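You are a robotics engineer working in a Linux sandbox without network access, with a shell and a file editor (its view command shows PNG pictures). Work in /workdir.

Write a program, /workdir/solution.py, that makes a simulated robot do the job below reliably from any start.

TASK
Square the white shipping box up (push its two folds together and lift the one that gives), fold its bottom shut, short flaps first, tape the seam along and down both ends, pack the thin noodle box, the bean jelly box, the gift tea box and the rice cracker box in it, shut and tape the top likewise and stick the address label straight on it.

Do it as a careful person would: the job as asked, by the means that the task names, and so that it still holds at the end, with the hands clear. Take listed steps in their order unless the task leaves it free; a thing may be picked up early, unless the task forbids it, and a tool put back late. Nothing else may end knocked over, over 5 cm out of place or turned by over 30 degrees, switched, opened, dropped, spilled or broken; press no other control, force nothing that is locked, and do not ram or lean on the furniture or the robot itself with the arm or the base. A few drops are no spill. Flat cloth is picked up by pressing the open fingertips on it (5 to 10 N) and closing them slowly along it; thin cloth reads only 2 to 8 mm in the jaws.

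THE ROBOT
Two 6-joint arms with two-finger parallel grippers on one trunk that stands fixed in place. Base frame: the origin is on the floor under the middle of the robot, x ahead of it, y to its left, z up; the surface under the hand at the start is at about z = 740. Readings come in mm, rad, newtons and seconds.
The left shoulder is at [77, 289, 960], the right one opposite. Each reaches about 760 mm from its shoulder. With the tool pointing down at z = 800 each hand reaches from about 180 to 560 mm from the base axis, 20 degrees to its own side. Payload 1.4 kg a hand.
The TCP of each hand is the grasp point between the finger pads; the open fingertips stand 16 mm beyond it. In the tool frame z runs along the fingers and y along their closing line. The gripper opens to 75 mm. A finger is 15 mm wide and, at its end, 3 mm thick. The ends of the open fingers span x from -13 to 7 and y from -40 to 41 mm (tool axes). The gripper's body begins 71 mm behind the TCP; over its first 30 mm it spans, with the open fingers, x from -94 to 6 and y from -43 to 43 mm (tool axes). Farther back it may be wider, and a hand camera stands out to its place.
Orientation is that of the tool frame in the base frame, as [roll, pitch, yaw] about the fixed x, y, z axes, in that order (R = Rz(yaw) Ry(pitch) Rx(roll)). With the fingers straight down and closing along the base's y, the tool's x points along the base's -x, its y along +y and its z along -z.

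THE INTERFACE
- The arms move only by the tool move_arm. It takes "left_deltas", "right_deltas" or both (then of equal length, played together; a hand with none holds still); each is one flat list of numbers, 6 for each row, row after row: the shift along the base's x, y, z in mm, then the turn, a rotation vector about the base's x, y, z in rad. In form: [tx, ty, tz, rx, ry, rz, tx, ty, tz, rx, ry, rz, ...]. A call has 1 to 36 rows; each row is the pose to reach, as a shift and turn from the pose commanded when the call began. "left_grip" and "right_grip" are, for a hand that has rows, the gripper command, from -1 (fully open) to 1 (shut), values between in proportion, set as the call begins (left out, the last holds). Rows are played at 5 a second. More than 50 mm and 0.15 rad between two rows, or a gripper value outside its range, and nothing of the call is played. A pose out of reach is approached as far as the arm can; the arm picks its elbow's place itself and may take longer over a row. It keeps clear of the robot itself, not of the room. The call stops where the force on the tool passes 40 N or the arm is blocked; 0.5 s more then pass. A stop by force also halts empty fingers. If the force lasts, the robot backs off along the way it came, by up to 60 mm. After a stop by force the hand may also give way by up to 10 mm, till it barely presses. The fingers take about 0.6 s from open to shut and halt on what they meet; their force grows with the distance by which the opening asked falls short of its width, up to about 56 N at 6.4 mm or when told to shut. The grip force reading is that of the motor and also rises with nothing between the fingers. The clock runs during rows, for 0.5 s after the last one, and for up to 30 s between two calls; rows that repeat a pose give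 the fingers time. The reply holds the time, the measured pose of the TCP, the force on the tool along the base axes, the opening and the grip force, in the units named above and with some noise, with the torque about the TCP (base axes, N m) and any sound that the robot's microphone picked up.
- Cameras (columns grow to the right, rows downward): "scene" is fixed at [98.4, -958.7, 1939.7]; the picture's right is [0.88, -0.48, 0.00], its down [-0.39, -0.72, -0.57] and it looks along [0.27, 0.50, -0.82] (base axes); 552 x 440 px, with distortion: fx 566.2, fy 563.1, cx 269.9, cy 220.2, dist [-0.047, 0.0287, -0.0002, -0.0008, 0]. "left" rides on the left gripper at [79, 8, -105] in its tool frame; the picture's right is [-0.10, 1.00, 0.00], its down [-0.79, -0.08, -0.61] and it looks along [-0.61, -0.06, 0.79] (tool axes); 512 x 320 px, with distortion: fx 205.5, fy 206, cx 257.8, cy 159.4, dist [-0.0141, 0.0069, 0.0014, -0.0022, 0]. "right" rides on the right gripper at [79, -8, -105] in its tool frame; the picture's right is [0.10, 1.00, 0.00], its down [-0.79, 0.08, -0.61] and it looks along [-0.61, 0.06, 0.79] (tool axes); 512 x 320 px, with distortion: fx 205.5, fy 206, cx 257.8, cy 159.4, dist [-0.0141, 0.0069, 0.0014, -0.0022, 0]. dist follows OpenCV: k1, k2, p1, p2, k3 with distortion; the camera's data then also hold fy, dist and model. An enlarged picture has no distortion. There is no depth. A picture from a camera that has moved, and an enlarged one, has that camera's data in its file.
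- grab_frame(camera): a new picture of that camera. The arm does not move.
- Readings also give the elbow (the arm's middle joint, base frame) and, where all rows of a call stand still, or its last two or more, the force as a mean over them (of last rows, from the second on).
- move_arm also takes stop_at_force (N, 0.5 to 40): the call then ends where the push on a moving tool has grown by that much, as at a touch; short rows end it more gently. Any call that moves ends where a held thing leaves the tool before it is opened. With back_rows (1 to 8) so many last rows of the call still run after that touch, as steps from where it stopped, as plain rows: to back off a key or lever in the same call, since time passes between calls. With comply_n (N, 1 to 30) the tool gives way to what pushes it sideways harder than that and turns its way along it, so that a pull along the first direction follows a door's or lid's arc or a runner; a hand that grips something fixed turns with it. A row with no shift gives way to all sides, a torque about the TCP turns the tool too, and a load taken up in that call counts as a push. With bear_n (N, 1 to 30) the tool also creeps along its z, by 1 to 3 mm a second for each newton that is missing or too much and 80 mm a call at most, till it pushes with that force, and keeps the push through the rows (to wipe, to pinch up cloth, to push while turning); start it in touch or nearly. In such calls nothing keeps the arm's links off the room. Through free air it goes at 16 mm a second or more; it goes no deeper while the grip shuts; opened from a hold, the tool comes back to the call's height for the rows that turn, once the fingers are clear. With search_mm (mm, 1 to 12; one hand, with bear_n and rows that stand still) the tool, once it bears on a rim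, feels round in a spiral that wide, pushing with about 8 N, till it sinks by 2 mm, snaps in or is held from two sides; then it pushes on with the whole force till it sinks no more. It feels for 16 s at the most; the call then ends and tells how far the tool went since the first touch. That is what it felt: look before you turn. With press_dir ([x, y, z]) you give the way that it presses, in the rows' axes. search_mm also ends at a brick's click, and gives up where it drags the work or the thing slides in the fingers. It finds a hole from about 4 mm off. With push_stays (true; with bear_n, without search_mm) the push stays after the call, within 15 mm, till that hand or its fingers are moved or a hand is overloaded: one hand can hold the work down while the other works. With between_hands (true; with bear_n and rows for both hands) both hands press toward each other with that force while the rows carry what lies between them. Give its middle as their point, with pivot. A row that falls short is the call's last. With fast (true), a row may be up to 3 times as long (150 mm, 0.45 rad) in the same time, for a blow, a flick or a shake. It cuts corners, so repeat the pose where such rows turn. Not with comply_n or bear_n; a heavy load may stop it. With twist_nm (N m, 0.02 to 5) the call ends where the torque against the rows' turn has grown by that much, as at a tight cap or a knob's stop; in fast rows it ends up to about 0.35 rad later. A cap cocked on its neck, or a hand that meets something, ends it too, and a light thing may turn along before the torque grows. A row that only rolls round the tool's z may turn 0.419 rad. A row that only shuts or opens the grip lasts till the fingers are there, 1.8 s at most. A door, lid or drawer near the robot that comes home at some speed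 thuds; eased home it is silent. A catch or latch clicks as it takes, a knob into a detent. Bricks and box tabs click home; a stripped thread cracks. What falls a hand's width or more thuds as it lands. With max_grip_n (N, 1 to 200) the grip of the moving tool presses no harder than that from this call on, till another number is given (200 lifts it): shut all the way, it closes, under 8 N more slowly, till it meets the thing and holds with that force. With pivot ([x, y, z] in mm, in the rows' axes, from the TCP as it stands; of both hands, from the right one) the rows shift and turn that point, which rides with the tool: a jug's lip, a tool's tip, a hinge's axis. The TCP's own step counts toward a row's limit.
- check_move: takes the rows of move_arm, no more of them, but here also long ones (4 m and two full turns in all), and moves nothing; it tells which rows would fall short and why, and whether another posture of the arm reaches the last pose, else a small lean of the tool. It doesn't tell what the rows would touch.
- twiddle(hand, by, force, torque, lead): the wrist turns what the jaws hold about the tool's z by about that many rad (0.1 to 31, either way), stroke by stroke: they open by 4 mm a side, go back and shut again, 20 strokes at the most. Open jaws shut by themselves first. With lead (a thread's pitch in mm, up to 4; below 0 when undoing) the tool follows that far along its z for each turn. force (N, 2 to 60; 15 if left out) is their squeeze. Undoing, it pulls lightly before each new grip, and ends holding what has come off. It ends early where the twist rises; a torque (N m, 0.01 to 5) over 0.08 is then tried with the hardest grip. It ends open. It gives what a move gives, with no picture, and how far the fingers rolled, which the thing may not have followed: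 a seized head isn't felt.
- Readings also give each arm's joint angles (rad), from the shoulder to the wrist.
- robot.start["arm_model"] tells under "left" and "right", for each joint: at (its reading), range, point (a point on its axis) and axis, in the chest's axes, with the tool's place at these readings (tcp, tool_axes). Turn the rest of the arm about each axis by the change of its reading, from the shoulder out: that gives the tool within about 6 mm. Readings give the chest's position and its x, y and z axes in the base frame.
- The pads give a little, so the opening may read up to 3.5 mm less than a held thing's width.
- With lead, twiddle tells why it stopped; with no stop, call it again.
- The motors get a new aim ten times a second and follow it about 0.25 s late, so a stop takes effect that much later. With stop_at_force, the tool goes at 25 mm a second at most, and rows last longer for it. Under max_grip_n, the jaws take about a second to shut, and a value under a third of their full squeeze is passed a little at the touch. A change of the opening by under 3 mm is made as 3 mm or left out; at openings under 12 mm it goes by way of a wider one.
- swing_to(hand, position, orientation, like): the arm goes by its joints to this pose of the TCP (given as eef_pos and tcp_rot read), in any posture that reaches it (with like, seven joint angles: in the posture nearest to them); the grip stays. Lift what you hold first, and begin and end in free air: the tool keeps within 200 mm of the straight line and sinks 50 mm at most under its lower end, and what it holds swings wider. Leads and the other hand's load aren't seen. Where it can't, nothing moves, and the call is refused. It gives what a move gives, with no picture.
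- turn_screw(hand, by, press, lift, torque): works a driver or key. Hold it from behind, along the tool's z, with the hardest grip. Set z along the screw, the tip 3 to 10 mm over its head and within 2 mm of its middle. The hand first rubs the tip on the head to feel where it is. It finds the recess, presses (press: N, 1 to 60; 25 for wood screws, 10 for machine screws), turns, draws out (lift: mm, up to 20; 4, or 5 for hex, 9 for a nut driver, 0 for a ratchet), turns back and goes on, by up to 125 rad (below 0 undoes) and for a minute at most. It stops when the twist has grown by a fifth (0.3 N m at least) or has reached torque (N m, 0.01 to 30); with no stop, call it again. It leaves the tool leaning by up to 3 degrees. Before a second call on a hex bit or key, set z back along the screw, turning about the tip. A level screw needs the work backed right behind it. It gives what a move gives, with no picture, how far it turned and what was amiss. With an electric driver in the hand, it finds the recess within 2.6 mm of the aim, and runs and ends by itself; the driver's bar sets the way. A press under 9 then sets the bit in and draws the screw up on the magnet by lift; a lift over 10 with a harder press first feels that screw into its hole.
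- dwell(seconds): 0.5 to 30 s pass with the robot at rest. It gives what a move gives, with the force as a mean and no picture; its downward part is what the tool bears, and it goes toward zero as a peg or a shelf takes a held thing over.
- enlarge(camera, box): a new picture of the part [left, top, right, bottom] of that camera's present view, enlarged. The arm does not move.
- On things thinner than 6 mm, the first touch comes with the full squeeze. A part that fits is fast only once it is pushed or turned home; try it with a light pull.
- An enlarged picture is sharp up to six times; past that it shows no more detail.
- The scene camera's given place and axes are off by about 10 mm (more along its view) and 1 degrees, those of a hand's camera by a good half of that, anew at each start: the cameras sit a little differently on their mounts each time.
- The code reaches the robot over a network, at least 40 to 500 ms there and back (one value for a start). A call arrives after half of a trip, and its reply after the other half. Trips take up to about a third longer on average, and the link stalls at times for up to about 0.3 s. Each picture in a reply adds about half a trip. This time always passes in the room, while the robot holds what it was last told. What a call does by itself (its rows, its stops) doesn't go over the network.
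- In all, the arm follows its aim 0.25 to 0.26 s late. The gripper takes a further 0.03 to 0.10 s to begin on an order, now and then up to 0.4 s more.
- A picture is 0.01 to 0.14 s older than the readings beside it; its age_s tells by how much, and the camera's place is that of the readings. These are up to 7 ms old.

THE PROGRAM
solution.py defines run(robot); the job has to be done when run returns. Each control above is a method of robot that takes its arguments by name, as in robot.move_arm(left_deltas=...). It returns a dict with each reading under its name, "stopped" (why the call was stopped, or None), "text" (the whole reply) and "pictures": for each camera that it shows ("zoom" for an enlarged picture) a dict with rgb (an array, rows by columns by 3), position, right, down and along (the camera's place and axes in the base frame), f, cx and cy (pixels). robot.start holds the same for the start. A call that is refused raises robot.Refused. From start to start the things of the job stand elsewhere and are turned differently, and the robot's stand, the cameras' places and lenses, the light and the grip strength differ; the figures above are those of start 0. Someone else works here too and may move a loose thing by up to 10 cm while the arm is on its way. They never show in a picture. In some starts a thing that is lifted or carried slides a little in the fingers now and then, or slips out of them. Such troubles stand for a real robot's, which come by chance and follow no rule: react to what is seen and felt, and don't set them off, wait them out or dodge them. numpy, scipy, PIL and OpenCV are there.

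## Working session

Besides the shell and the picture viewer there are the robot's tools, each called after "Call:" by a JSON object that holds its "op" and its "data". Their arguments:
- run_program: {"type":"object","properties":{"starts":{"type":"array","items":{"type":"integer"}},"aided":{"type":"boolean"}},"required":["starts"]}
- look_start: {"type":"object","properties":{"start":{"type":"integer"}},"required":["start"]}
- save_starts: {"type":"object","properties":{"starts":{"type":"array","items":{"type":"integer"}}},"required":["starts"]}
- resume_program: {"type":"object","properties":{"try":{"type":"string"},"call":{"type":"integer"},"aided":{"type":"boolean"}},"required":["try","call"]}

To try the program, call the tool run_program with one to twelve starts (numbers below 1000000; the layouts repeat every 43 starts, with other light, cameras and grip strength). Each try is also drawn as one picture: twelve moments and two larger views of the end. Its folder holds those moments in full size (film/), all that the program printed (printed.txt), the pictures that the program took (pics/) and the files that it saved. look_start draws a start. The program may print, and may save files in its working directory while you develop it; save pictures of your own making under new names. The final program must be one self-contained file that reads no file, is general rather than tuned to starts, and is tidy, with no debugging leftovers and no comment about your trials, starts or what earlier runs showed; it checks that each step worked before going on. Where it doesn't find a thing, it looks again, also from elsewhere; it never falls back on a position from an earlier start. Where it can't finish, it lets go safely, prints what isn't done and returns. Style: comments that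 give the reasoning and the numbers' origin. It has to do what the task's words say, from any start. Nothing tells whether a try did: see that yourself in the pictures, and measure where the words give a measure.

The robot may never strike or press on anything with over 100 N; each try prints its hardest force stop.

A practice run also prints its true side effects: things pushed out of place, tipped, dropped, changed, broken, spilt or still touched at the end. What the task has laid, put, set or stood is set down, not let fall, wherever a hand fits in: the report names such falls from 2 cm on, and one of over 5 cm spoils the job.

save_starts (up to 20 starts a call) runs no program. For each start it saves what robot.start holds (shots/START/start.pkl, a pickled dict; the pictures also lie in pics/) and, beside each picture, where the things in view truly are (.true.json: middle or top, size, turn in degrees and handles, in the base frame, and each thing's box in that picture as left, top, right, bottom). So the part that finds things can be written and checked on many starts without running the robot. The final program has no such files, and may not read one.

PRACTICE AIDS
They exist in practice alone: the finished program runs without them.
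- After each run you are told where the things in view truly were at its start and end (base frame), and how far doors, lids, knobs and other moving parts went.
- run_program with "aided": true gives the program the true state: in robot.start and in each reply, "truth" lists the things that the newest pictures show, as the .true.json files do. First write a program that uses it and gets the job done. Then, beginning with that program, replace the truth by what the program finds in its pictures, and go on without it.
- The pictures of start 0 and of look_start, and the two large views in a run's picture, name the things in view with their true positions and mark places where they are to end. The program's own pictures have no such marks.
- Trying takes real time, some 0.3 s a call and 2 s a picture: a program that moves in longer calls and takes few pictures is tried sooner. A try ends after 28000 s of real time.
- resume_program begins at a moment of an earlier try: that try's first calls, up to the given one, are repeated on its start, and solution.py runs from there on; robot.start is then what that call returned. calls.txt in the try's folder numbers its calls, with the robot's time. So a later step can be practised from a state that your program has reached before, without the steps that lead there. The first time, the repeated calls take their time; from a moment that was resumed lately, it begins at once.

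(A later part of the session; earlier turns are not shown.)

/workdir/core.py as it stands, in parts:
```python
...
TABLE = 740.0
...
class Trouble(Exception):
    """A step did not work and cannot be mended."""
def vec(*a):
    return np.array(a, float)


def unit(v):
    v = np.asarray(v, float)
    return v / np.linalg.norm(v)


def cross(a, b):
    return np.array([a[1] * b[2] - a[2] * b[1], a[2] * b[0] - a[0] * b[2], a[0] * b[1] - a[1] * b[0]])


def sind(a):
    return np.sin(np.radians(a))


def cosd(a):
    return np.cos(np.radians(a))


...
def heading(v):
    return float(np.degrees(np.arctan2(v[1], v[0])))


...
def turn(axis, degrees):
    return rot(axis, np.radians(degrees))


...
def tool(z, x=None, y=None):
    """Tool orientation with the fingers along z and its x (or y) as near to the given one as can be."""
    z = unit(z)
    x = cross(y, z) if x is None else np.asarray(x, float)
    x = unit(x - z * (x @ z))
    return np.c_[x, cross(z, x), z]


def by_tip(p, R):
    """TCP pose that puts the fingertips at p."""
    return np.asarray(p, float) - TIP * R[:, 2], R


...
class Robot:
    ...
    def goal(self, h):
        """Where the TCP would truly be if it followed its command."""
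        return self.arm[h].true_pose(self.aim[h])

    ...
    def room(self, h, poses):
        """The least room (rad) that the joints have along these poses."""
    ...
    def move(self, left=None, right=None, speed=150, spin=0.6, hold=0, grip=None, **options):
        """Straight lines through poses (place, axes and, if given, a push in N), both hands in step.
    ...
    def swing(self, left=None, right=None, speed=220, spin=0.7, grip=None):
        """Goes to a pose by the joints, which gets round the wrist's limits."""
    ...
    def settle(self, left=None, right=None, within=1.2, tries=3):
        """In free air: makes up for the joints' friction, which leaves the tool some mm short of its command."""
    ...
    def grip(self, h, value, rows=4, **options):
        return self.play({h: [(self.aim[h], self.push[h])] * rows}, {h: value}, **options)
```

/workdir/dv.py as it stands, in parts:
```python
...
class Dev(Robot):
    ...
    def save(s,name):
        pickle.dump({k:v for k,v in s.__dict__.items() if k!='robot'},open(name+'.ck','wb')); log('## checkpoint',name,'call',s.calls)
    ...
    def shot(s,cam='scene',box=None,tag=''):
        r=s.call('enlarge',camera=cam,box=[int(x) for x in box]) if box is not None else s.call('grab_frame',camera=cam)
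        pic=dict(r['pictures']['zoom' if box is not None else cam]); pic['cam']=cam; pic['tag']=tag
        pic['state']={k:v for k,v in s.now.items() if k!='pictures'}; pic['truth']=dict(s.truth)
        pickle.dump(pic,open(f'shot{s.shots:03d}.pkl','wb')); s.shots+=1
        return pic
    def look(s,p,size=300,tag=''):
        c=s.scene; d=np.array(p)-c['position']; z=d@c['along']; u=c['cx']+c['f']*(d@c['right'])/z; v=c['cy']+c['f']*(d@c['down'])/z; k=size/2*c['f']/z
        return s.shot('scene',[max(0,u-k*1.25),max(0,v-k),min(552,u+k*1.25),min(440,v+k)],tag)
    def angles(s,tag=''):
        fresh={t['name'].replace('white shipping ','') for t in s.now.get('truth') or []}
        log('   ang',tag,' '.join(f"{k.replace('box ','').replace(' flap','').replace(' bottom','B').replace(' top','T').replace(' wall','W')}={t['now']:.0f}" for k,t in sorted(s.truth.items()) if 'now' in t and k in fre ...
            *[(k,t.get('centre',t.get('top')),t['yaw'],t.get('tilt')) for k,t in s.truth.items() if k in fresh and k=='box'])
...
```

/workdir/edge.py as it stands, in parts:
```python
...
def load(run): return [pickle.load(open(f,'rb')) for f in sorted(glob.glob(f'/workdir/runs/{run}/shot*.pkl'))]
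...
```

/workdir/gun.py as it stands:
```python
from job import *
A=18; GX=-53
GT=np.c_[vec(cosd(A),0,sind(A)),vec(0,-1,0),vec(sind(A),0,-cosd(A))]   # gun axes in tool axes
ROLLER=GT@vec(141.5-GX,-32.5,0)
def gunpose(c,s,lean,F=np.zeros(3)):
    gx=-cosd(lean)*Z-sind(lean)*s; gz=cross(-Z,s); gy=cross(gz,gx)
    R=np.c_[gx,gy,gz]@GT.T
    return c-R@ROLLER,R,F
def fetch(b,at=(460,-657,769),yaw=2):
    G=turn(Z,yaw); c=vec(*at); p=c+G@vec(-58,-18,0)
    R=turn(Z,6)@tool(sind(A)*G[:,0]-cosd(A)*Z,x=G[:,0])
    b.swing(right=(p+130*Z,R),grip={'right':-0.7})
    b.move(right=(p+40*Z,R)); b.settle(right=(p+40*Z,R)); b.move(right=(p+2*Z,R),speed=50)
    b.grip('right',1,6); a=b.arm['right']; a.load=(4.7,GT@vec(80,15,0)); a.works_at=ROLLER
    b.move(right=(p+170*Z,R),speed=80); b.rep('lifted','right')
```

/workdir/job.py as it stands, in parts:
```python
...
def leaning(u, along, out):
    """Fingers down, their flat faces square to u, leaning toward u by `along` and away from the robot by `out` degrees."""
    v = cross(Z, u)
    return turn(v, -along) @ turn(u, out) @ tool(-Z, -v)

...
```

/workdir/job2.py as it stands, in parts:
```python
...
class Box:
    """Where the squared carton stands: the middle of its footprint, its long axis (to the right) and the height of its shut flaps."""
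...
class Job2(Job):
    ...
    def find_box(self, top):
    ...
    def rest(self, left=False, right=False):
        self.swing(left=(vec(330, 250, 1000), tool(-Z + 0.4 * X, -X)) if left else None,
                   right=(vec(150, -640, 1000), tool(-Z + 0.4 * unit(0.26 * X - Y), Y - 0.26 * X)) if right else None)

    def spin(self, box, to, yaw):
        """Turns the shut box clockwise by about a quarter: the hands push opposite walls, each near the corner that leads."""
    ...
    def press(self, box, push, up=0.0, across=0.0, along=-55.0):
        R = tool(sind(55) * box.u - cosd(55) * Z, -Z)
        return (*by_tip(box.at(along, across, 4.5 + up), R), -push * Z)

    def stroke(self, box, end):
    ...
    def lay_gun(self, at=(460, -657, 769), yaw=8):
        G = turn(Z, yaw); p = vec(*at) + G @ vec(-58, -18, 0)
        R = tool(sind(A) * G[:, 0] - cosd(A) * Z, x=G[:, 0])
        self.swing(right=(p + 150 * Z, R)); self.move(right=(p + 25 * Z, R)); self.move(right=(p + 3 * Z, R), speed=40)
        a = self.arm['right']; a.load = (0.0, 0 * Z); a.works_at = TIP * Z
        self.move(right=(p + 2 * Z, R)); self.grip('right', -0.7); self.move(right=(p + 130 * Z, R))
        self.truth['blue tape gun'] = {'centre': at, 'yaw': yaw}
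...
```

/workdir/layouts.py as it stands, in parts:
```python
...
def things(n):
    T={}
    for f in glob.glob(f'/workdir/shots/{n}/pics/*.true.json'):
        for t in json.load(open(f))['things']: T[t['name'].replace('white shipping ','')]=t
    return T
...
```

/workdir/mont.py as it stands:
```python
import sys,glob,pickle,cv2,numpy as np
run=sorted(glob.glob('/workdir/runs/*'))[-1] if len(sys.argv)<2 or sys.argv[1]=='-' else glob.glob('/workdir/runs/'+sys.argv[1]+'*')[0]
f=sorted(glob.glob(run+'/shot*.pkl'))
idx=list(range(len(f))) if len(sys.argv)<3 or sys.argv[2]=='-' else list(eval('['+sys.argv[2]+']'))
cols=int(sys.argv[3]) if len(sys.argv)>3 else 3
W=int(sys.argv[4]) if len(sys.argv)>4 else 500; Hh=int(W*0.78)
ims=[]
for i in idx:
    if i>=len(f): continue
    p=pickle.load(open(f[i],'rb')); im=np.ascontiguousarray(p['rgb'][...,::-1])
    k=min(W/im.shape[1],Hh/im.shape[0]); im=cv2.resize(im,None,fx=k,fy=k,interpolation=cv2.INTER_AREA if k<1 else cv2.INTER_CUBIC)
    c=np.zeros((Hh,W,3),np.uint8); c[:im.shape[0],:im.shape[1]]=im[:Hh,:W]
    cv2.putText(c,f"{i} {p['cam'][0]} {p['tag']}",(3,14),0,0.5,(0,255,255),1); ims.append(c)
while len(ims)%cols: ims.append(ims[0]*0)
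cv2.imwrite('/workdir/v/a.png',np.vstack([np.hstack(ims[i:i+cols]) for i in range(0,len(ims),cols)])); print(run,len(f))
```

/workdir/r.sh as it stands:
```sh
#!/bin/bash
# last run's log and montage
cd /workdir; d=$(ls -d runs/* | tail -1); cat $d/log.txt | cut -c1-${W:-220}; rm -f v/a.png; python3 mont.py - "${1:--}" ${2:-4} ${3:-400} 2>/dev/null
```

View /workdir/v/a.png

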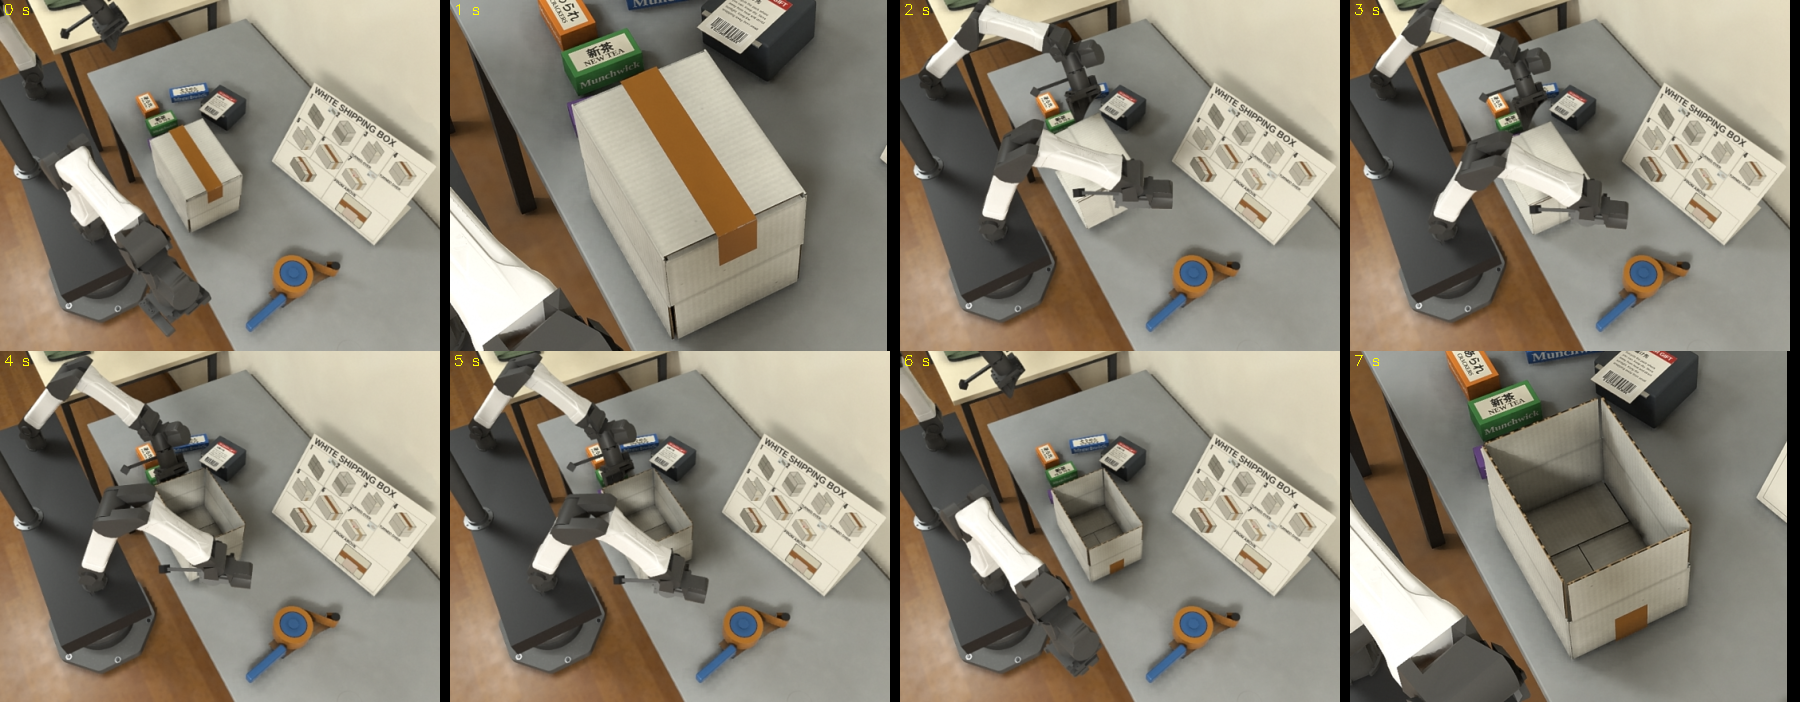

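```bash
cd /workdir
cat layouts.py; cat off.py; python3 - <<'E'
import json
for t in json.load(open('/workdir/start0/pics/000_scene.true.json')) if False else []: print(t)
import glob; print(glob.glob('/workdir/shots/0/pics/*'))
E
```

```text
import json,glob,numpy as np
from core import *
def things(n):
    T={}
    for f in glob.glob(f'/workdir/shots/{n}/pics/*.true.json'):
        for t in json.load(open(f))['things']: T[t['name'].replace('white shipping ','')]=t
    return T
def frame(T):
    if 'box' in T: return vec(*T['box']['centre'][:2],740),T['box']['yaw']
    t=T['box front bottom flap']; a=-vec(*t['axis']); yaw=heading(a); v=cross(Z,unit(a)); return vec(*t['pivot'][:2],740)+50.5*v,yaw
def corners(c,size,yaw):
    R=turn(Z,yaw); return np.array([vec(*c[:2],740)+R@vec(a*size[0]/2,b*size[1]/2,0) for a,b in [(s,t) for s in (-1,1) for t in np.linspace(-1,1,9)]+[(t,s) for s in (-1,1) for t in np.linspace(-1,1,9)]])
if __name__=='__main__':
  for n in range(20):
    T=things(n)
    try: O,yaw=frame(T)
    except KeyError: print(n,'none',list(T)[:3]); continue
    R=turn(Z,yaw); s=f'{n:2d} O={O[:2].round()} yaw={yaw:.0f} A_r={np.linalg.norm((O-120*R[:,0])[:2]-[60,300]):.0f} '
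    if 'address label' in T:
        l=T['address label']; T['feeder']=dict(centre=vec(*l['centre'])+turn(Z,l['yaw'])@vec(0,26,0),size=(120,118,75),yaw=l['yaw'])
    for k in ('feeder','thin noodle box','bean jelly box','gift tea box','rice cracker box'):
        if k not in T: s+=f' {k[:6]}=?'; continue
        P=(corners(T[k]['centre'],T[k]['size'],T[k]['yaw'])-O)@R; m=abs(P[:,1])<145
        if m.any() and -120-P[m,0].max()<150: i=np.argmax(np.where(m,P[:,0],-1e9)); s+=f" {k[:6]}: gap {-120-P[i,0]:.0f} v={P[i,1]:.0f};"
    print(s)
"""offline arms for reach checks"""
from core import *
import pickle
np.set_printoptions(precision=2,suppress=True,linewidth=200)
S=pickle.load(open('/workdir/shots/0/start.pkl','rb'))
ARM={h:Arm(S['arm_model'][h],np.array(S['chest position'])) for h in HANDS}
['/workdir/shots/0/pics/000_scene.png', '/workdir/shots/0/pics/000_left.json', '/workdir/shots/0/pics/000_left.png', '/workdir/shots/0/pics/000_scene.json', '/workdir/shots/0/pics/000_scene.true.json', '/workdir/shots/0/pics/000_right.true.json', '/workdir/shots/0/pics/000_right.png', '/workdir/shots/0/pics/000_left.true.json', '/workdir/shots/0/pics/000_right.json']
```

```bash
cd /workdir && cat > pack.py <<'E'
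from job2 import *
GOODS = {'thin noodle box': (140, 48, 28), 'bean jelly box': (130, 40, 30), 'gift tea box': (100, 52, 40), 'rice cracker box': (90, 54, 40)}

def beads(a, b, radius, step=12):
    n = max(1, int(np.linalg.norm(np.subtract(b, a)) / step))
    return [(*p, radius) for p in np.linspace(a, b, n + 1)]

# The hand as balls (x, y, z, radius; tool axes): one finger with its pad at y = 0, and the rest up to the wrist.
FINGER = np.array([b for z, back, thick in ((14, -5, 3), (5, -13, 6), (-8, -22, 11), (-22, -33, 15), (-36, -50, 20), (-50, -93, 25), (-62, -93, 25))
                   for y in {1.5, thick - 1.5} for b in beads((back, y, z), (4, y, z), 1.5)])
PALM = np.array([b for y in (-33, -11, 11, 33) for b in beads((-88, y, -76), (-2, y, -76), 9)]
                + beads((-44, 0, -105), (-44, 0, -172), 29) + beads((-10, 0, -120), (75, 0, -120), 5) + [(84, 0, -120, 17)])

def hand_balls(pose, gap):
    finger = FINGER + [0, gap / 2, 0, 0]
    balls = np.vstack([finger, finger * [1, -1, 1, 1], PALM])
    return pose[0] + balls[:, :3] @ pose[1].T, balls[:, 3]

class Block:
    """Something box-shaped that stands on the table: the middle of its footprint, its long axis and its size."""
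    def __init__(self, c, u, size):
        self.c, self.u, self.size = vec(c[0], c[1], TABLE), unit(vec(u[0], u[1], 0)), vec(*size)
        self.v = cross(Z, self.u)
    def distance(self, points):
        d = np.abs((points - self.c) @ np.c_[self.u, self.v, Z]) - self.size * [0.5, 0.5, 1]
        return np.linalg.norm(np.maximum(d, 0), axis=-1) + np.minimum(d.max(-1), 0)
    def outline(self):
        s = np.linspace(-0.5, 0.5, 9)
        rim = np.array([(a, b) for a in s for b in s if max(abs(a), abs(b)) == 0.5]) * self.size[:2]
        return self.c + rim @ np.array([self.u, self.v])

def clearance(pose, gap, blocks):
    points, radii = hand_balls(pose, gap)
    return min([(b.distance(points) - radii).min() for b in blocks] + [99.0])

def holding(c, ahead, hold, up=0.0, tilt=0.0):
    """The pose of a hand that holds an item whose underside's middle is at c. hold: lean, height and offset of the tips."""
    lean, height, offset = hold
    roll = turn(ahead, tilt)
    return by_tip(c + up * Z + roll @ (height * Z) + offset * ahead, roll @ tool(sind(lean) * ahead - cosd(lean) * Z, -ahead))

class Job3(Job2):
    def find_goods(self):
        self.shot()
        return {k: Block(self.truth[k]['centre'], turn(Z, self.truth[k]['yaw'])[:, 0], s) for k, s in GOODS.items()}

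    def grasp_for(self, h, item, others, leans):
        """The plainest way (ahead, hold, tilt) in which this hand can take the item, or None."""
        out = unit((item.c - self.arm[h].base) * [1, 1, 0])
        width, height = item.size[1:]
        options = []
        for ahead in (item.u, -item.u):
            for lean in leans:
                for tilt in (0, 7, 14):
                    for offset in (0, -12):
                        away, side = np.sign(ahead @ out), np.sign(cross(ahead, -Z) @ out)
                        hold = (lean * away, max(height - 20, 9 + width / 2 * sind(tilt)), offset * away)
                        options.append((lean + 2.5 * tilt - 2 * offset - 10 * (ahead @ out), ahead, hold, tilt * side))
        for _, ahead, hold, tilt in sorted(options, key=lambda o: o[0]):
            pose = holding(item.c, ahead, hold, 0, tilt)
            wrist = pose[0] + pose[1] @ vec(-44, 0, -166) - self.arm[h].base
            if np.hypot(*wrist[:2]) < 540 and clearance(pose, width + 16, others) > 4:
                if self.room(h, [pose, holding(item.c, ahead, hold, 55, tilt)]) > 0.06:
                    return ahead, hold, tilt
        return None

    def relay_for(self, item, hold, others):
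        """A free place where the left hand can set the item down and the right hand can take it."""
        spots = [(x, y, yaw) for x in range(260, 480, 20) for y in range(-100, 200, 20) for yaw in range(-100, 50, 15)]
        for x, y, yaw in sorted(spots, key=lambda s: np.hypot(s[0] - 380, s[1]) + abs(s[2])):
            spot = Block((x, y), turn(Z, yaw)[:, 0], item.size)
            rim = spot.outline()
            if rim[:, 0].min() < self.edge + 10 or min(b.distance(rim).min() for b in others) < 22:
                continue
            for ahead in (spot.u, -spot.u):
                poses = [holding(spot.c, ahead, hold, up) for up in (0, 55)]
                if clearance(poses[0], item.size[1] + 16, others) > 6 and self.room('left', poses) > 0.06 and self.grasp_for('right', spot, others, (0,)):
                    return spot, ahead
        return None

    def take(self, h, item, ahead, hold, tilt):
        at = lambda up: holding(item.c, ahead, hold, up, tilt)
        width = item.size[1]
        self.swing(**{h: self.above(h, at(55))}, grip={h: 1 - (width + 18) / 37.5})
        self.move(**{h: at(55)}); self.settle(**{h: at(55)})
        self.move(**{h: at(0)}, speed=60); self.settle(**{h: at(0)}, within=2, tries=1)
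        self.grip(h, 1, 8, max_grip_n=14); self.rep('gripped', h)
        self.move(**{h: at(55)}, speed=70); self.rep('lifted', h)

    def above(self, h, pose, height=985):
        """A pose at carrying height over this one, drawn in toward the arm's foot as far as its reach demands."""
        inward = unit((self.arm[h].base - pose[0]) * [1, 1, 0])
        for back in range(0, 200, 15):
            high = (pose[0] * [1, 1, 0] + height * Z + back * inward, pose[1])
            if self.room(h, [high]) > 0.1:
                break
        return high

    def put(self, h, c, ahead, hold, width, tilt=0.0):
        at = lambda up: holding(c, ahead, hold, up + width / 2 * abs(sind(tilt)), tilt)
        self.move(**{h: at(25)}, speed=100); self.settle(**{h: at(25)})
        self.move(**{h: at(1)}, speed=40); self.rep('down', h)
        self.grip(h, 1 - (width + 9) / 37.5, 4)
        self.move(**{h: at(45)}, speed=70)

    def pack(self, box):
        goods = self.find_goods(); t = self.truth['label feeder']
        fixed = [Block(box.c, box.u, (247, 177, 190)), Block(t['centre'], turn(Z, t['yaw'])[:, 0], (120, 118, 75))]
        stacks = {1: 7.0, -1: 7.0}
        while goods:
            others = lambda name: fixed + [b for k, b in goods.items() if k != name]
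            order = sorted(goods, key=lambda k: np.linalg.norm(goods[k].c[:2] - self.arm['right'].base[:2]))
            name, grasp = next(((k, g) for k in order for g in [self.grasp_for('right', goods[k], others(k), (0,))] if g), (None, None))
            if name is None:
                for name in order:
                    grasp = self.grasp_for('left', goods[name], others(name), (0, 12, 24, 36))
                    relay = grasp and self.relay_for(goods[name], grasp[1], others(name))
                    if relay:
                        break
                else:
                    raise Trouble('no way to reach ' + ', '.join(goods))
                log('relay', name, grasp, relay[0].c, heading(relay[1]))
                self.take('left', goods[name], *grasp)
                self.swing(left=holding(relay[0].c, relay[1], grasp[1], 55))
                self.put('left', relay[0].c, relay[1], grasp[1], goods[name].size[1])
                self.move(left=self.above('left', self.goal('left'))); self.rest(left=True)
                goods[name] = relay[0]; self.shot(); log('   lies', self.truth[name]['centre'], self.truth[name]['yaw'])
                continue
            item = goods.pop(name); hold = grasp[1]; log('pack', name, grasp)
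            self.take('right', item, *grasp)
            side = 1 if len(goods) % 2 else -1
            c = box.c + side * 35 * box.v + stacks[side] * Z; stacks[side] += item.size[2]
            ahead = max((box.u, -box.u), key=lambda a: a @ grasp[0])
            tilt = 10 * side * np.sign(cross(ahead, -Z) @ box.v)
            over = holding(box.c + 205 * Z, ahead, hold)
            self.move(right=self.above('right', self.goal('right'), over[0][2])); self.swing(right=over); self.settle(right=over)
            self.move(right=holding(box.c + side * 20 * box.v + 120 * Z, ahead, hold, 0, tilt / 2), speed=100)
            self.put('right', c, ahead, hold, item.size[1], tilt)
            self.move(right=[holding(box.c + side * 20 * box.v + 120 * Z, ahead, hold, 0, tilt / 2), over], speed=120)
            self.rest(right=True); self.look(box.at(0), 450); self.angles(); log('   lies', [(k, self.truth[k]['centre'], self.truth[k]['yaw']) for k in GOODS])
E
cat > solution.py <<'E'
import sys; sys.path.insert(0,'/workdir')
from pack import *
def run(robot):
    b=Job3(robot,'/workdir/runs/055_start0/upright.ck'); b.edge=240; box=Box((398.5,-247),turn(Z,-89.8)[:,0],104.5)
    b.pack(box); b.find_box(104.5); b.save('packed')
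def DRY():
    Job2.find_box=lambda s,t:None; Job2.angles=lambda *a:None
    import dv; dv._log[0]=sys.stdout; Job2.rep=lambda *a:None
E
time python3 dry.py
```

```text
pack bean jelly box (array([ 1. , -0.1,  0. ]), (np.float64(0.0), np.float64(10.0), np.float64(0.0)), np.float64(0.0))
   lies [('thin noodle box', [559.0, 148.0, 754.0], -15.0), ('bean jelly box', [393.0, -26.0, 755.0], -8.0), ('gift tea box', [407.0, 55.0, 760.0], -1.0), ('rice cracker box', [396.0, 154.0, 760.0], -90.0)]
pack gift tea box (array([ 1., -0.,  0.]), (np.float64(0.0), np.float64(20.0), np.float64(0.0)), np.float64(7.0))
   lies [('thin noodle box', [559.0, 148.0, 754.0], -15.0), ('bean jelly box', [393.0, -26.0, 755.0], -8.0), ('gift tea box', [407.0, 55.0, 760.0], -1.0), ('rice cracker box', [396.0, 154.0, 760.0], -90.0)]
relay rice cracker box (array([ 0., -1.,  0.]), (np.float64(0.0), np.float64(20.0), np.float64(0.0)), np.float64(0.0)) [380.   0. 740.] 5.0
   lies [396.0, 154.0, 760.0] -90.0
pack rice cracker box (array([1. , 0.1, 0. ]), (np.float64(0.0), np.float64(20.0), np.float64(0.0)), np.float64(0.0))
   lies [('thin noodle box', [559.0, 148.0, 754.0], -15.0), ('bean jelly box', [393.0, -26.0, 755.0], -8.0), ('gift tea box', [407.0, 55.0, 760.0], -1.0), ('rice cracker box', [396.0, 154.0, 760.0], -90.0)]
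relay thin noodle box (array([ 1. , -0.3,  0. ]), (np.float64(12.0), np.float64(9.0), np.float64(0.0)), np.float64(-0.0)) [380.   0. 740.] 5.0
   lies [559.0, 148.0, 754.0] -15.0
pack thin noodle box (array([1. , 0.1, 0. ]), (np.float64(0.0), np.float64(9.0), np.float64(0.0)), np.float64(0.0))
   lies [('thin noodle box', [559.0, 148.0, 754.0], -15.0), ('bean jelly box', [393.0, -26.0, 755.0], -8.0), ('gift tea box', [407.0, 55.0, 760.0], -1.0), ('rice cracker box', [396.0, 154.0, 760.0], -90.0)]
dry ok
real	0m0.863s
user	0m0.883s
sys	0m0.079s
```

```bash
cd /workdir && python3 - <<'E'
s=open('pack.py').read()
s=s.replace("""                self.swing(left=holding(relay[0].c, relay[1], grasp[1], 55))
""","""                self.move(left=self.above('left', self.goal('left'), TABLE + 130))
                self.swing(left=self.above('left', holding(relay[0].c, relay[1], grasp[1]), TABLE + 130))
""")
open('pack.py','w').write(s)
E
python3 dry.py | tail -1; ls runs | tail -2
```

```text
dry ok
054_start0
055_start0
```

Call:
{"op": "resume_program", "data": {"try": "055_start0", "call": 241, "aided": true}}

```text
start 0: the program ran to its end; ended at 658 s after 125 calls; force stops 0; side effects: none; picture: runs/056_start0/film.png
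truly, at the start (base frame, mm): white shipping box middle [407.0, -203.0, 742.0], turned -99.0 degrees; thin noodle box middle [559.0, 148.0, 754.0], turned -15.0 degrees; white shipping box inside top [363.0, -196.0, 828.0], turned -99.0 degrees; bean jelly box middle [393.0, -26.0, 755.0], turned -8.0 degrees; gift tea box middle [407.0, 55.0, 760.0], turned -1.0 degrees; rice cracker box middle [396.0, 154.0, 760.0], turned -90.0 degrees; address label middle [597.0, -10.0, 815.0], turned -67.0 degrees; white shipping box left bottom flap middle [324.0, -154.0, 749.0], turned to 0.0 degrees (shut 90.0, open 0.0); white shipping box front bottom flap middle [315.0, -188.0, 742.0], turned to 0.0 degrees (shut 90.0, open 0.0); white shipping box left wall middle [413.0, -168.0, 749.0], turned to 2.0 degrees (shut 90.0, open 0.0); white shipping box back bottom flap middle [287.0, -355.0, 752.0], turned to 0.0 degrees (shut 90.0, open 0.0); white shipping box back wall middle [380.0, -371.0, 752.0], turned to 178.0 degrees (shut 90.0, open 0.0); white shipping box left top flap middle [502.0, -183.0, 749.0], turned to 0.0 degrees (shut 90.0, open 0.0); white shipping box front top flap middle [500.0, -218.0, 742.0], turned to 0.0 degrees (shut 90.0, open 0.0); white shipping box right bottom flap middle [285.0, -391.0, 745.0], turned to -0.0 degrees (shut 90.0, open 0.0); white shipping box right wall middle [374.0, -405.0, 745.0], turned to 2.0 degrees (shut 90.0, open 0.0)
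truly, at the end (base frame, mm): white shipping box middle [313.0, -247.0, 792.0], turned 90.0 degrees; thin noodle box middle [367.0, -247.0, 801.0], turned 90.0 degrees; bean jelly box middle [434.0, -248.0, 762.0], turned -90.0 degrees; gift tea box middle [366.0, -247.0, 767.0], turned -90.0 degrees; rice cracker box middle [431.0, -245.0, 797.0], turned 90.0 degrees; address label middle [597.0, -10.0, 815.0], turned -67.0 degrees; white shipping box left top flap middle [401.0, -368.0, 882.0], turned to 1.2 degrees (shut 90.0, open 0.0); white shipping box right top flap middle [399.0, -125.0, 882.0], turned to -0.0 degrees (shut 90.0, open 0.0); blue tape gun middle [458.0, -658.0, 769.0], turned 12.0 degrees; white shipping box left wall middle [401.0, -369.0, 792.0], turned to 90.2 degrees (shut 90.0, open 0.0); white shipping box right wall middle [399.0, -125.0, 792.0], turned to 90.2 degrees (shut 90.0, open 0.0); white shipping box front top flap middle [313.0, -247.0, 886.0], turned to 1.0 degrees (shut 90.0, open 0.0); label feeder middle [621.0, 1.0, 777.0], turned -67.0 degrees
truly, parts that move: white shipping box left bottom flap turns from 90 (shut) to 0 (open) degrees: 0 at the start, 0 to 90 on the way, 89.9 at the end; white shipping box front bottom flap turns from 90 (shut) to 0 (open) degrees: 0 at the start, 0 to 90.2 on the way, 90.2 at the end; white shipping box left wall turns from 90 (shut) to 0 (open) degrees: 2 at the start, 2 to 90.2 on the way, 90.2 at the end; white shipping box back bottom flap turns from 90 (shut) to 0 (open) degrees: 0 at the start, 0 to 90.3 on the way, 90.2 at the end; white shipping box back wall turns from 90 (shut) to 0 (open) degrees: 178 at the start, 89.8 to 178 on the way, 89.8 at the end; white shipping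 box left top flap turns from 90 (shut) to 0 (open) degrees: 0 at the start, 0 to 1.2 on the way, 1.2 at the end; white shipping box front top flap turns from 90 (shut) to 0 (open) degrees: 0 at the start, 0 to 1 on the way, 1 at the end; white shipping box right bottom flap turns from 90 (shut) to 0 (open) degrees: -0 at the start, -0 to 90 on the way, 89.9 at the end
```

```bash
cd /workdir && W=170 ./r.sh - 4 400 | grep -v "ang "
```

```text
pack bean jelly box (array([ 1. , -0.1,  0. ]), (np.float64(0.0), np.float64(10.0), np.float64(0.0)), np.float64(0.0))
gripped t=457.5 r tip=[391.8 -26.5 747.6] e=[ 0.5 -0.4  0.5] er=[ 0.2  0.1 -0.2] F=[1.2 0.1 0.8] g=39.5
lifted t=459.2 r tip=[390.9 -29.  795.3] e=[-1.6 -2.8 -9.7] er=[-0.6  1.1 -0.1] F=[ 0.   0.1 -5.6] g=39.5
down t=473.1 r tip=[ 433.  -248.3  762.4] e=[ 1.3 -1.3  1.1] er=[-0.3 -0.2 -0. ] F=[-0.5  0.1 -0.2] g=39.5
   lies [('thin noodle box', [559.0, 148.0, 754.0], -15.0), ('bean jelly box', [433.0, -248.0, 762.0], -90.0), ('gift tea box', [407.0, 55.0, 760.0], -1.0), ('rice cracke
pack gift tea box (array([ 1., -0.,  0.]), (np.float64(0.0), np.float64(20.0), np.float64(0.0)), np.float64(7.0))
gripped t=496.8 r tip=[406.4  51.3 756.1] e=[ 0.4 -0.3 -1.1] er=[-0.   0.2 -0.2] F=[ 0.9  0.1 -0.6] g=53.5
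lifted t=498.5 r tip=[405.6  51.2 804.5] e=[ -1.   -1.1 -10.3] er=[-0.7  0.8 -0.1] F=[-0.6 -0.2 -2.3] g=53.5
down t=512.2 r tip=[ 367.6 -248.1  773.8] e=[ 0.7 -1.   1.6] er=[-0.1 -0.1 -0. ] F=[-0.2  0.7  1. ] g=53.5
   lies [('thin noodle box', [559.0, 148.0, 754.0], -15.0), ('bean jelly box', [434.0, -248.0, 762.0], -90.0), ('gift tea box', [366.0, -247.0, 767.0], -90.0), ('rice cra
relay rice cracker box (array([ 0., -1.,  0.]), (np.float64(0.0), np.float64(20.0), np.float64(0.0)), np.float64(0.0)) [380.   0. 740.] 5.0
gripped t=533.3 l tip=[395.1 153.9 758.6] e=[ 0.3 -0.6  1.5] er=[-0.1 -0.2  0.1] F=[0.2 0.  0.4] g=51.8
lifted t=535.1 l tip=[393.2 154.5 811. ] e=[-2.6  0.4 -4. ] er=[ 0.3  0.4 -0.2] F=[-3.8  2.5 -2.2] g=51.8
down t=543.1 l tip=[380.3  -0.5 762.8] e=[ 0.4 -0.5  1.8] er=[-0.2  0.  -0.1] F=[-0.6  0.6 -0.2] g=51.8
   lies [383.0, 0.0, 760.0] 5.0
pack rice cracker box (array([1. , 0.1, 0. ]), (np.float64(0.0), np.float64(20.0), np.float64(0.0)), np.float64(0.0))
gripped t=565.4 r tip=[379.4  -0.9 757.2] e=[-0.5 -0.1 -0.2] er=[ 0.  0. -0.] F=[-0.8 -1.5 -0.5] g=51.8
lifted t=567.1 r tip=[380.7  -1.1 807.7] e=[ 1.  -0.9 -7.3] er=[-0.3  0.4 -0.2] F=[ 5.8  6.  -1.5] g=51.8
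down t=579.3 r tip=[ 428.8 -248.2  802.2] e=[-1.  -1.3 -0.1] er=[ 0.   0.  -0.2] F=[-5.  -0.6  1.8] g=51.8
   lies [('thin noodle box', [559.0, 148.0, 754.0], -15.0), ('bean jelly box', [434.0, -248.0, 762.0], -90.0), ('gift tea box', [366.0, -247.0, 767.0], -90.0), ('rice cra
relay thin noodle box (array([ 1. , -0.3,  0. ]), (np.float64(12.0), np.float64(9.0), np.float64(0.0)), np.float64(-0.0)) [380.   0. 740.] 5.0
gripped t=603.2 l tip=[556.6 148.1 744.5] e=[-0.4  0.6 -0.2] er=[ 0.3  0.2 -0.1] F=[-3.4  1.5 -1.3] g=47.2
lifted t=604.9 l tip=[555.2 149.3 791.4] e=[ -3.3   1.2 -12.5] er=[0.5 1.3 0. ] F=[-1.6  0.5 -2.9] g=47.2
down t=613.7 l tip=[377.    1.3 749. ] e=[-2.8  1.2 -1. ] er=[ 0.4  0.3 -0.2] F=[-1.   1.2  0.2] g=47.2
   lies [378.0, 1.0, 754.0] 5.0
pack thin noodle box (array([1. , 0.1, 0. ]), (np.float64(0.0), np.float64(9.0), np.float64(0.0)), np.float64(0.0))
gripped t=633.9 r tip=[378.7  -0.6 746.6] e=[1.2 0.2 0.6] er=[ 0.1  0.1 -0.1] F=[-2.  -1.6 -0.1] g=47.2
lifted t=635.6 r tip=[377.1  -2.1 794. ] e=[ -2.5  -1.8 -10.1] er=[-0.7  0.8 -0.1] F=[-1.2 -0.8 -3.7] g=47.2
down t=646.9 r tip=[ 365.4 -245.7  800.9] e=[ 0.5  1.4 -0.2] er=[-0.1 -0.1  0.1] F=[-0.2 -0.8  1. ] g=47.2
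   lies [('thin noodle box', [367.0, -247.0, 801.0], 90.0), ('bean jelly box', [434.0, -248.0, 762.0], -90.0), ('gift tea box', [366.0, -247.0, 767.0], -90.0), ('rice cra
   box [ 400. -247.  792.] 90.5
## checkpoint packed call 366
/workdir/runs/056_start0 8
```

View /workdir/v/a.png

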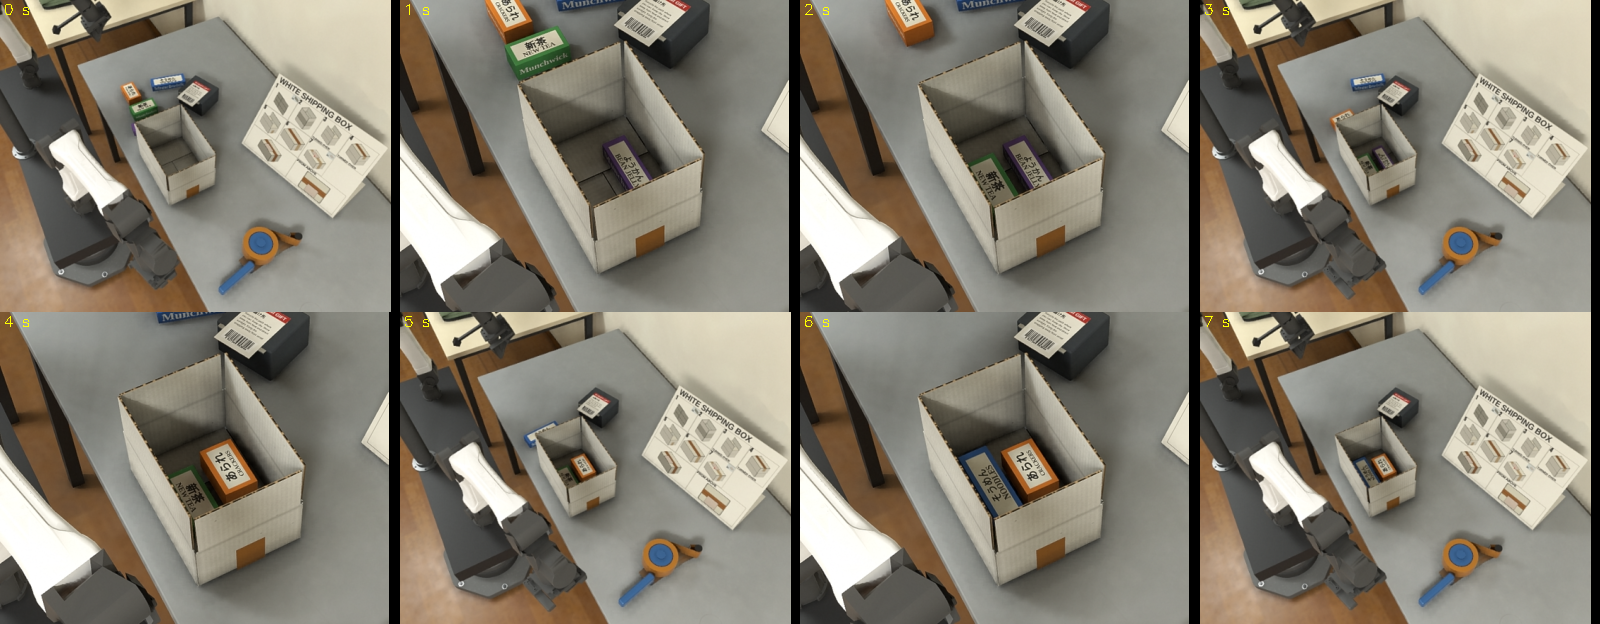

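```bash
cd /workdir
python3 - <<'E'
from layouts import *
for n in (0,1,2,7):
    T=things(n); print({k:t['size'] for k,t in T.items() if 'flap' not in k and 'wall' not in k})
E
cat > shut.py <<'E'
from pack import *
class Job4(Job3):
    def shut(self, box):
        u, v = box.u, box.v
        def flap(out, R, angle, push, off, beside, radius, thick):
            along, normal = cosd(angle) * Z - sind(angle) * out, cosd(angle) * out + sind(angle) * Z
            return (*by_tip(box.at(0, 0, -5.5) + LONG / 2 * out + beside + radius * along + (off + thick) * normal, R), -push * normal)
        RL = tool(-Z + np.tan(np.radians(57)) * u + np.tan(np.radians(8)) * v, -Z)
        RB = lambda lean, out: turn(u, out) @ tool(-sind(lean) * u - cosd(lean) * Z, Z)
        left = lambda a, push=0, off=0: flap(-u, RL, a, push, off, -20 * v, np.interp(a, [45, 90], [72, 46]), np.interp(a, [0, 70, 90], [12, 8, 5]))
        right = lambda a, push=0, off=0, r=None: flap(u, leaning(u, 0, np.interp(a, [0, 90], [20, 10])), a, push, off, -37.5 * u - 10 * v,
                                                      r or np.interp(a, [0, 45, 90], [70, 68, 55]), 2)
        bridge = lambda up, push: (*by_tip(box.at(0, -10, up - 3.5), leaning(u, 0, 10 + max(0, up) / 8)), -push * Z)
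        stop_left = lambda off, up=0: by_tip(box.at(-125 - off, 0, up - 30), RL)
        stop_right = lambda off, up=0: by_tip(box.at(126 + off, -20, up - 21), RB(36, 22))
        def held(side, angle, back=0, down=0):
            T = turn(side * u, angle); R = T @ tool(sind(82) * u - cosd(82) * Z, -Z)
            return box.at(0, side * 87, -2) + T @ (66 * Z - 103 * u) - back * R[:, 2], R, -down * Z
        near = lambda up, push, across: (*by_tip(box.at(50, across, 2.5 + up), RB(25, 25)), -push * Z)
        def rep(tag): self.shot(); self.angles(tag)
        fold = [(15, 0), (27, 2), (45, 3), (65, 3.5), (80, 3.5), (96, 3.5)]
        self.swing(left=left(0, 0, 70)[:2], right=stop_right(70, 110), grip={'left': 1, 'right': 1})
        self.move(left=left(0, 0, 30), right=stop_right(40)); self.move(right=stop_right(-1), speed=50)
        self.move(left=[left(*w) for w in fold], speed=50); self.move(left=[left(70, 0), left(45, 0, 10), left(10, 0, 35)], speed=80)
        self.move(left=stop_left(35), right=[stop_right(35), stop_right(80, 40)]); self.move(left=stop_left(-1), speed=50)
        self.swing(right=right(0, 0, 110, 105)[:2], grip={'right': -1}); self.move(right=[right(0, 0, 30, 105), right(5, 0, 25)])
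        self.move(right=[right(*w) for w in fold], speed=50); rep('right')
        self.move(left=[stop_left(30), left(10, 0, 35), left(45, 0, 8)]); self.move(left=[left(*w) for w in ((65, 3.5), (80, 4), (100, 4))], speed=50)
        self.move(right=[bridge(3, 2), bridge(-12, 5)], speed=40)
        self.move(left=[left(70, 0, 5), left(40, 0, 60)], speed=80); rep('bridge')
        for side in (-1, 1):
            self.move(left=held(side, 0, 70), grip={'left': -0.2}); self.move(left=held(side, 0), speed=60); self.grip('left', 1, max_grip_n=200); self.rep('held', 'left')
            self.move(left=[held(side, a, 0, 3) for a in (10, 25, 40)], spin=0.4)
            if side < 0:
                self.move(right=[bridge(0, 0), bridge(120, 0)], speed=100); self.rest(right=True)
            self.move(left=[held(side, a, 0, 3) for a in (55, 66, 75)], spin=0.4); rep('75')
            self.move(left=[held(side, a, 0, 1) for a in (60, 42)]); self.grip('left', 0); self.move(left=held(side, 42, 70))
        rep('tent')
        self.move(left=self.press(box, 0, 110, 15, -70), grip={'left': -1})
        self.swing(right=near(100, 0, -70)[:2], grip={'right': 1})
        self.move(right=[near(75, 0, -62), near(55, 2, -52), near(25, 5, -42), near(0, 11, -38)], speed=50)
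        self.move(left=[self.press(box, push, up, across, -70) for up, push, across in ((70, 0, 18), (50, 3, 15), (25, 6, 6), (0, 10, 0))], speed=50)
        self.move(left=self.press(box, 18, along=-70), right=near(0, 0, -38)); self.move(right=near(90, 0, -60))
        self.move(left=self.press(box, 10, along=-70), grip={'left': 0.0}); self.move(left=self.press(box, 20, along=-65)); self.rest(right=True); rep('shut')
    def fetch_gun(self):
        self.grip('right', -0.7, 1, max_grip_n=200); Job3.fetch_gun(self)
E
cat > solution.py <<'E'
import sys; sys.path.insert(0,'/workdir')
from shut import *
def run(robot):
    b=Job4(robot,'/workdir/runs/056_start0/packed.ck'); box=Box((400,-247),turn(Z,-89.5)[:,0],104.5); home=vec(400,-250,740)
    b.shut(box); box=b.find_box(104.5); b.look(box.at(0),450); b.save('shut')
    b.fetch_gun(); b.stroke(box,-95); b.lay_gun(yaw=12); b.rest(right=True); b.look(box.at(0),450); b.save('strip1')
    for yaw in (90,90):
        b.spin(b.find_box(104.5),home,yaw)
    b.rest(True,True); box=b.find_box(104.5); b.save('turned')
    b.fetch_gun(); b.swing(left=b.press(box,0,60)[:2],grip={'left':0}); b.move(left=[b.press(box,0),b.press(box,20)],speed=80)
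    b.stroke(box,0); b.lay_gun(yaw=12); b.rest(True,True); b.look(box.at(0),450); b.find_box(104.5); b.save('taped')
    L=vec(597,-10,815); b.look(L,220); b.look(vec(700,-330,850),330)
    for h,d in (('right',turn(Z,23)[:,0]),('left',turn(Z,-60)[:,0])):
        R=tool(d-0.8*Z,-Z); b.swing(**{h:(L-100*d+90*Z,R)}); b.move(**{h:(L-95*d+45*Z,R)}); b.shot(h); b.move(**{h:(L-100*d+120*Z,R)}); b.rest(**{h:True})
def DRY():
    L=[Box((400,-247),turn(Z,a)[:,0],104.5) for a in (-90,-90,-5,-90,-90)]; Job2.find_box=lambda s,t:L.pop(0); Job2.angles=lambda *a:None
E
python3 dry.py
```

```text
{'box': [240.0, 101.0, 4.0], 'thin noodle box': [140.0, 48.0, 28.0], 'box inside': [228.0, 158.0], 'bean jelly box': [130.0, 40.0, 30.0], 'gift tea box': [100.0, 52.0, 40.0], 'rice cracker box': [90.0, 54.0, 40.0], 'address label': [76.0, 114.0, 0.0]}
{'box': [240.0, 101.0, 4.0], 'thin noodle box': [140.0, 48.0, 28.0], 'box inside': [228.0, 158.0], 'bean jelly box': [130.0, 40.0, 30.0], 'gift tea box': [100.0, 52.0, 40.0], 'rice cracker box': [90.0, 54.0, 40.0], 'address label': [76.0, 114.0, 0.0]}
{'box': [240.0, 101.0, 4.0], 'thin noodle box': [140.0, 48.0, 28.0], 'box inside': [228.0, 158.0], 'bean jelly box': [130.0, 40.0, 30.0], 'gift tea box': [100.0, 52.0, 40.0], 'rice cracker box': [90.0, 54.0, 40.0], 'address label': [76.0, 114.0, 0.0], 'label feeder': [120.0, 118.0, 75.0]}
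{'box': [240.0, 101.0, 4.0], 'thin noodle box': [140.0, 48.0, 28.0], 'box inside': [228.0, 158.0], 'bean jelly box': [130.0, 40.0, 30.0], 'gift tea box': [100.0, 52.0, 40.0], 'rice cracker box': [90.0, 54.0, 40.0], 'address label': [76.0, 114.0, 0.0]}
dry ok
```

Call:
{"op": "resume_program", "data": {"try": "056_start0", "call": 366, "aided": true}}

```text
start 0: the program ran to its end; ended at 956 s after 134 calls; force stops 0; side effects: none; picture: runs/057_start0/film.png
truly, at the start (base frame, mm): white shipping box middle [407.0, -203.0, 742.0], turned -99.0 degrees; thin noodle box middle [559.0, 148.0, 754.0], turned -15.0 degrees; white shipping box inside top [363.0, -196.0, 828.0], turned -99.0 degrees; bean jelly box middle [393.0, -26.0, 755.0], turned -8.0 degrees; gift tea box middle [407.0, 55.0, 760.0], turned -1.0 degrees; rice cracker box middle [396.0, 154.0, 760.0], turned -90.0 degrees; address label middle [597.0, -10.0, 815.0], turned -67.0 degrees; white shipping box left bottom flap middle [324.0, -154.0, 749.0], turned to 0.0 degrees (shut 90.0, open 0.0); white shipping box front bottom flap middle [315.0, -188.0, 742.0], turned to 0.0 degrees (shut 90.0, open 0.0); white shipping box left wall middle [413.0, -168.0, 749.0], turned to 2.0 degrees (shut 90.0, open 0.0); white shipping box back bottom flap middle [287.0, -355.0, 752.0], turned to 0.0 degrees (shut 90.0, open 0.0); white shipping box back wall middle [380.0, -371.0, 752.0], turned to 178.0 degrees (shut 90.0, open 0.0); white shipping box left top flap middle [502.0, -183.0, 749.0], turned to 0.0 degrees (shut 90.0, open 0.0); white shipping box front top flap middle [500.0, -218.0, 742.0], turned to 0.0 degrees (shut 90.0, open 0.0); white shipping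 box right bottom flap middle [285.0, -391.0, 745.0], turned to -0.0 degrees (shut 90.0, open 0.0); white shipping box right wall middle [374.0, -405.0, 745.0], turned to 2.0 degrees (shut 90.0, open 0.0)
truly, at the end (base frame, mm): white shipping box middle [474.0, -241.0, 792.0], turned -84.0 degrees; address label middle [597.0, -10.0, 815.0], turned -67.0 degrees; blue tape gun middle [460.0, -657.0, 769.0], turned 12.0 degrees; white shipping box right wall middle [400.0, -371.0, 792.0], turned to 89.8 degrees (shut 90.0, open 0.0); white shipping box right top flap middle [396.0, -328.0, 839.0], turned to 90.0 degrees (shut 90.0, open 0.0); white shipping box left wall middle [375.0, -129.0, 792.0], turned to 89.8 degrees (shut 90.0, open 0.0); label feeder middle [621.0, 1.0, 777.0], turned -67.0 degrees
truly, parts that move: white shipping box left bottom flap turns from 90 (shut) to 0 (open) degrees: 0 at the start, 0 to 89.9 on the way, 89.9 at the end; white shipping box front bottom flap turns from 90 (shut) to 0 (open) degrees: 0 at the start, 0 to 90.2 on the way, 90 at the end; white shipping box left wall turns from 90 (shut) to 0 (open) degrees: 2 at the start, 2 to 90.2 on the way, 89.8 at the end; white shipping box back bottom flap turns from 90 (shut) to 0 (open) degrees: 0 at the start, 0 to 90.2 on the way, 90 at the end; white shipping box back wall turns from 90 (shut) to 0 (open) degrees: 178 at the start, 89.8 to 178 on the way, 90.2 at the end; white shipping box left top flap turns from 90 (shut) to 0 (open) degrees: 0 at the start, 0 to 99.9 on the way, 90 at the end; white shipping box front top flap turns from 90 (shut) to 0 (open) degrees: 0 at the start, 0 to 90.3 on the way, 90.2 at the end; white shipping box right bottom flap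 turns from 90 (shut) to 0 (open) degrees: -0 at the start, -0 to 89.9 on the way, 89.7 at the end
```

```bash
cd /workdir && W=170 ./r.sh 6,7,11,13,14,15,16 4 480; ls runs/057_start0/*.pkl | wc -l
```

```text
   ang right backT=-2 backW=90 frontT=1 leftT=92 leftW=90 rightB=90 rightT=42 rightW=90 ('box', [313.0, -248.0, 792.0], 90.0, 90)
   ang bridge backT=-2 backW=90 frontT=1 leftT=100 leftW=90 rightT=83 rightW=90 ('box', [313.0, -248.0, 792.0], 90.0, 90)
held t=701.6 l tip=[ 312.2 -161.3  909.6] e=[ 0.  -0.7  3.2] er=[-0.4 -0.1 -0.2] F=[-0.8  1.4  1.1] g=2.4
   ang 75 backT=-1 backW=91 frontT=73 leftT=89 leftW=89 rightB=90 rightT=88 rightW=89 ('box', [314.0, -251.0, 792.0], 91.0, 90)
held t=724.5 l tip=[ 486.5 -157.6  909.4] e=[0.3 1.5 3.1] er=[-0.1 -0.1  0. ] F=[-0.7  0.   1.1] g=2.8
   ang 75 backT=74 backW=90 frontT=32 leftT=89 leftW=90 rightB=90 rightT=89 rightW=90 ('box', [315.0, -249.0, 792.0], 90.0, 90)
   ang tent backB=90 backT=34 backW=90 frontT=32 leftT=86 leftW=90 rightB=90 rightT=86 rightW=90 ('box', [315.0, -249.0, 792.0], 91.0, 90)
   ang shut backT=90 backW=90 frontT=90 leftT=90 leftW=90 rightT=90 rightW=90 ('box', [315.0, -249.0, 792.0], 91.0, 90)
   ang  backT=90 backW=90 frontT=90 leftT=90 leftW=90 rightT=90 rightW=90 ('box', [315.0, -249.0, 792.0], 91.0, 90)
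   box [ 402. -248.  792.] 90.5
## checkpoint shut call 415
gun [458.0, -658.0, 769.0] 12.0
   ~ heard: rip, snap, rip, rip call 429
   ~ heard: rip, rip, rip call 430
   ~ heard: rip, rip, rip call 433
lean 15
lean 25
lean 32
lean 38
   ~ heard: snap call 438
## checkpoint strip1 call 446
   ang  leftT=90 leftW=90 rightT=90 rightW=90 ('box', [315.0, -249.0, 792.0], 91.0, 90)
   box [ 402. -248.  792.] 90.5
spin by -90.46962701968965
   ang  backT=90 backW=90 frontT=90 leftT=90 leftW=90 rightT=90 rightW=90 ('box', [390.0, -164.0, 792.0], 3.0, 90)
   box [ 395.5 -250.5  792. ] 3.5
spin by -93.53229458389092
   ang  leftW=90 rightT=90 rightW=90 ('box', [474.0, -241.0, 792.0], -84.0, 90)
   box [ 387.5 -250.   792. ] -84.1
## checkpoint turned call 454
gun [460.0, -657.0, 769.0] 12.0
   ~ heard: rip, snap, rip, rip call 470
   ~ heard: rip, rip, rip call 471
   ~ heard: rip call 474
lean 15
lean 25
lean 32
   ~ heard: rip call 478
lean 38
   ~ heard: snap call 479
   ang  leftW=90 rightT=90 rightW=90 ('box', [474.0, -241.0, 792.0], -84.0, 90)
   box [ 387.5 -250.   792. ] -84.1
## checkpoint taped call 488
/workdir/runs/057_start0 20
20
```

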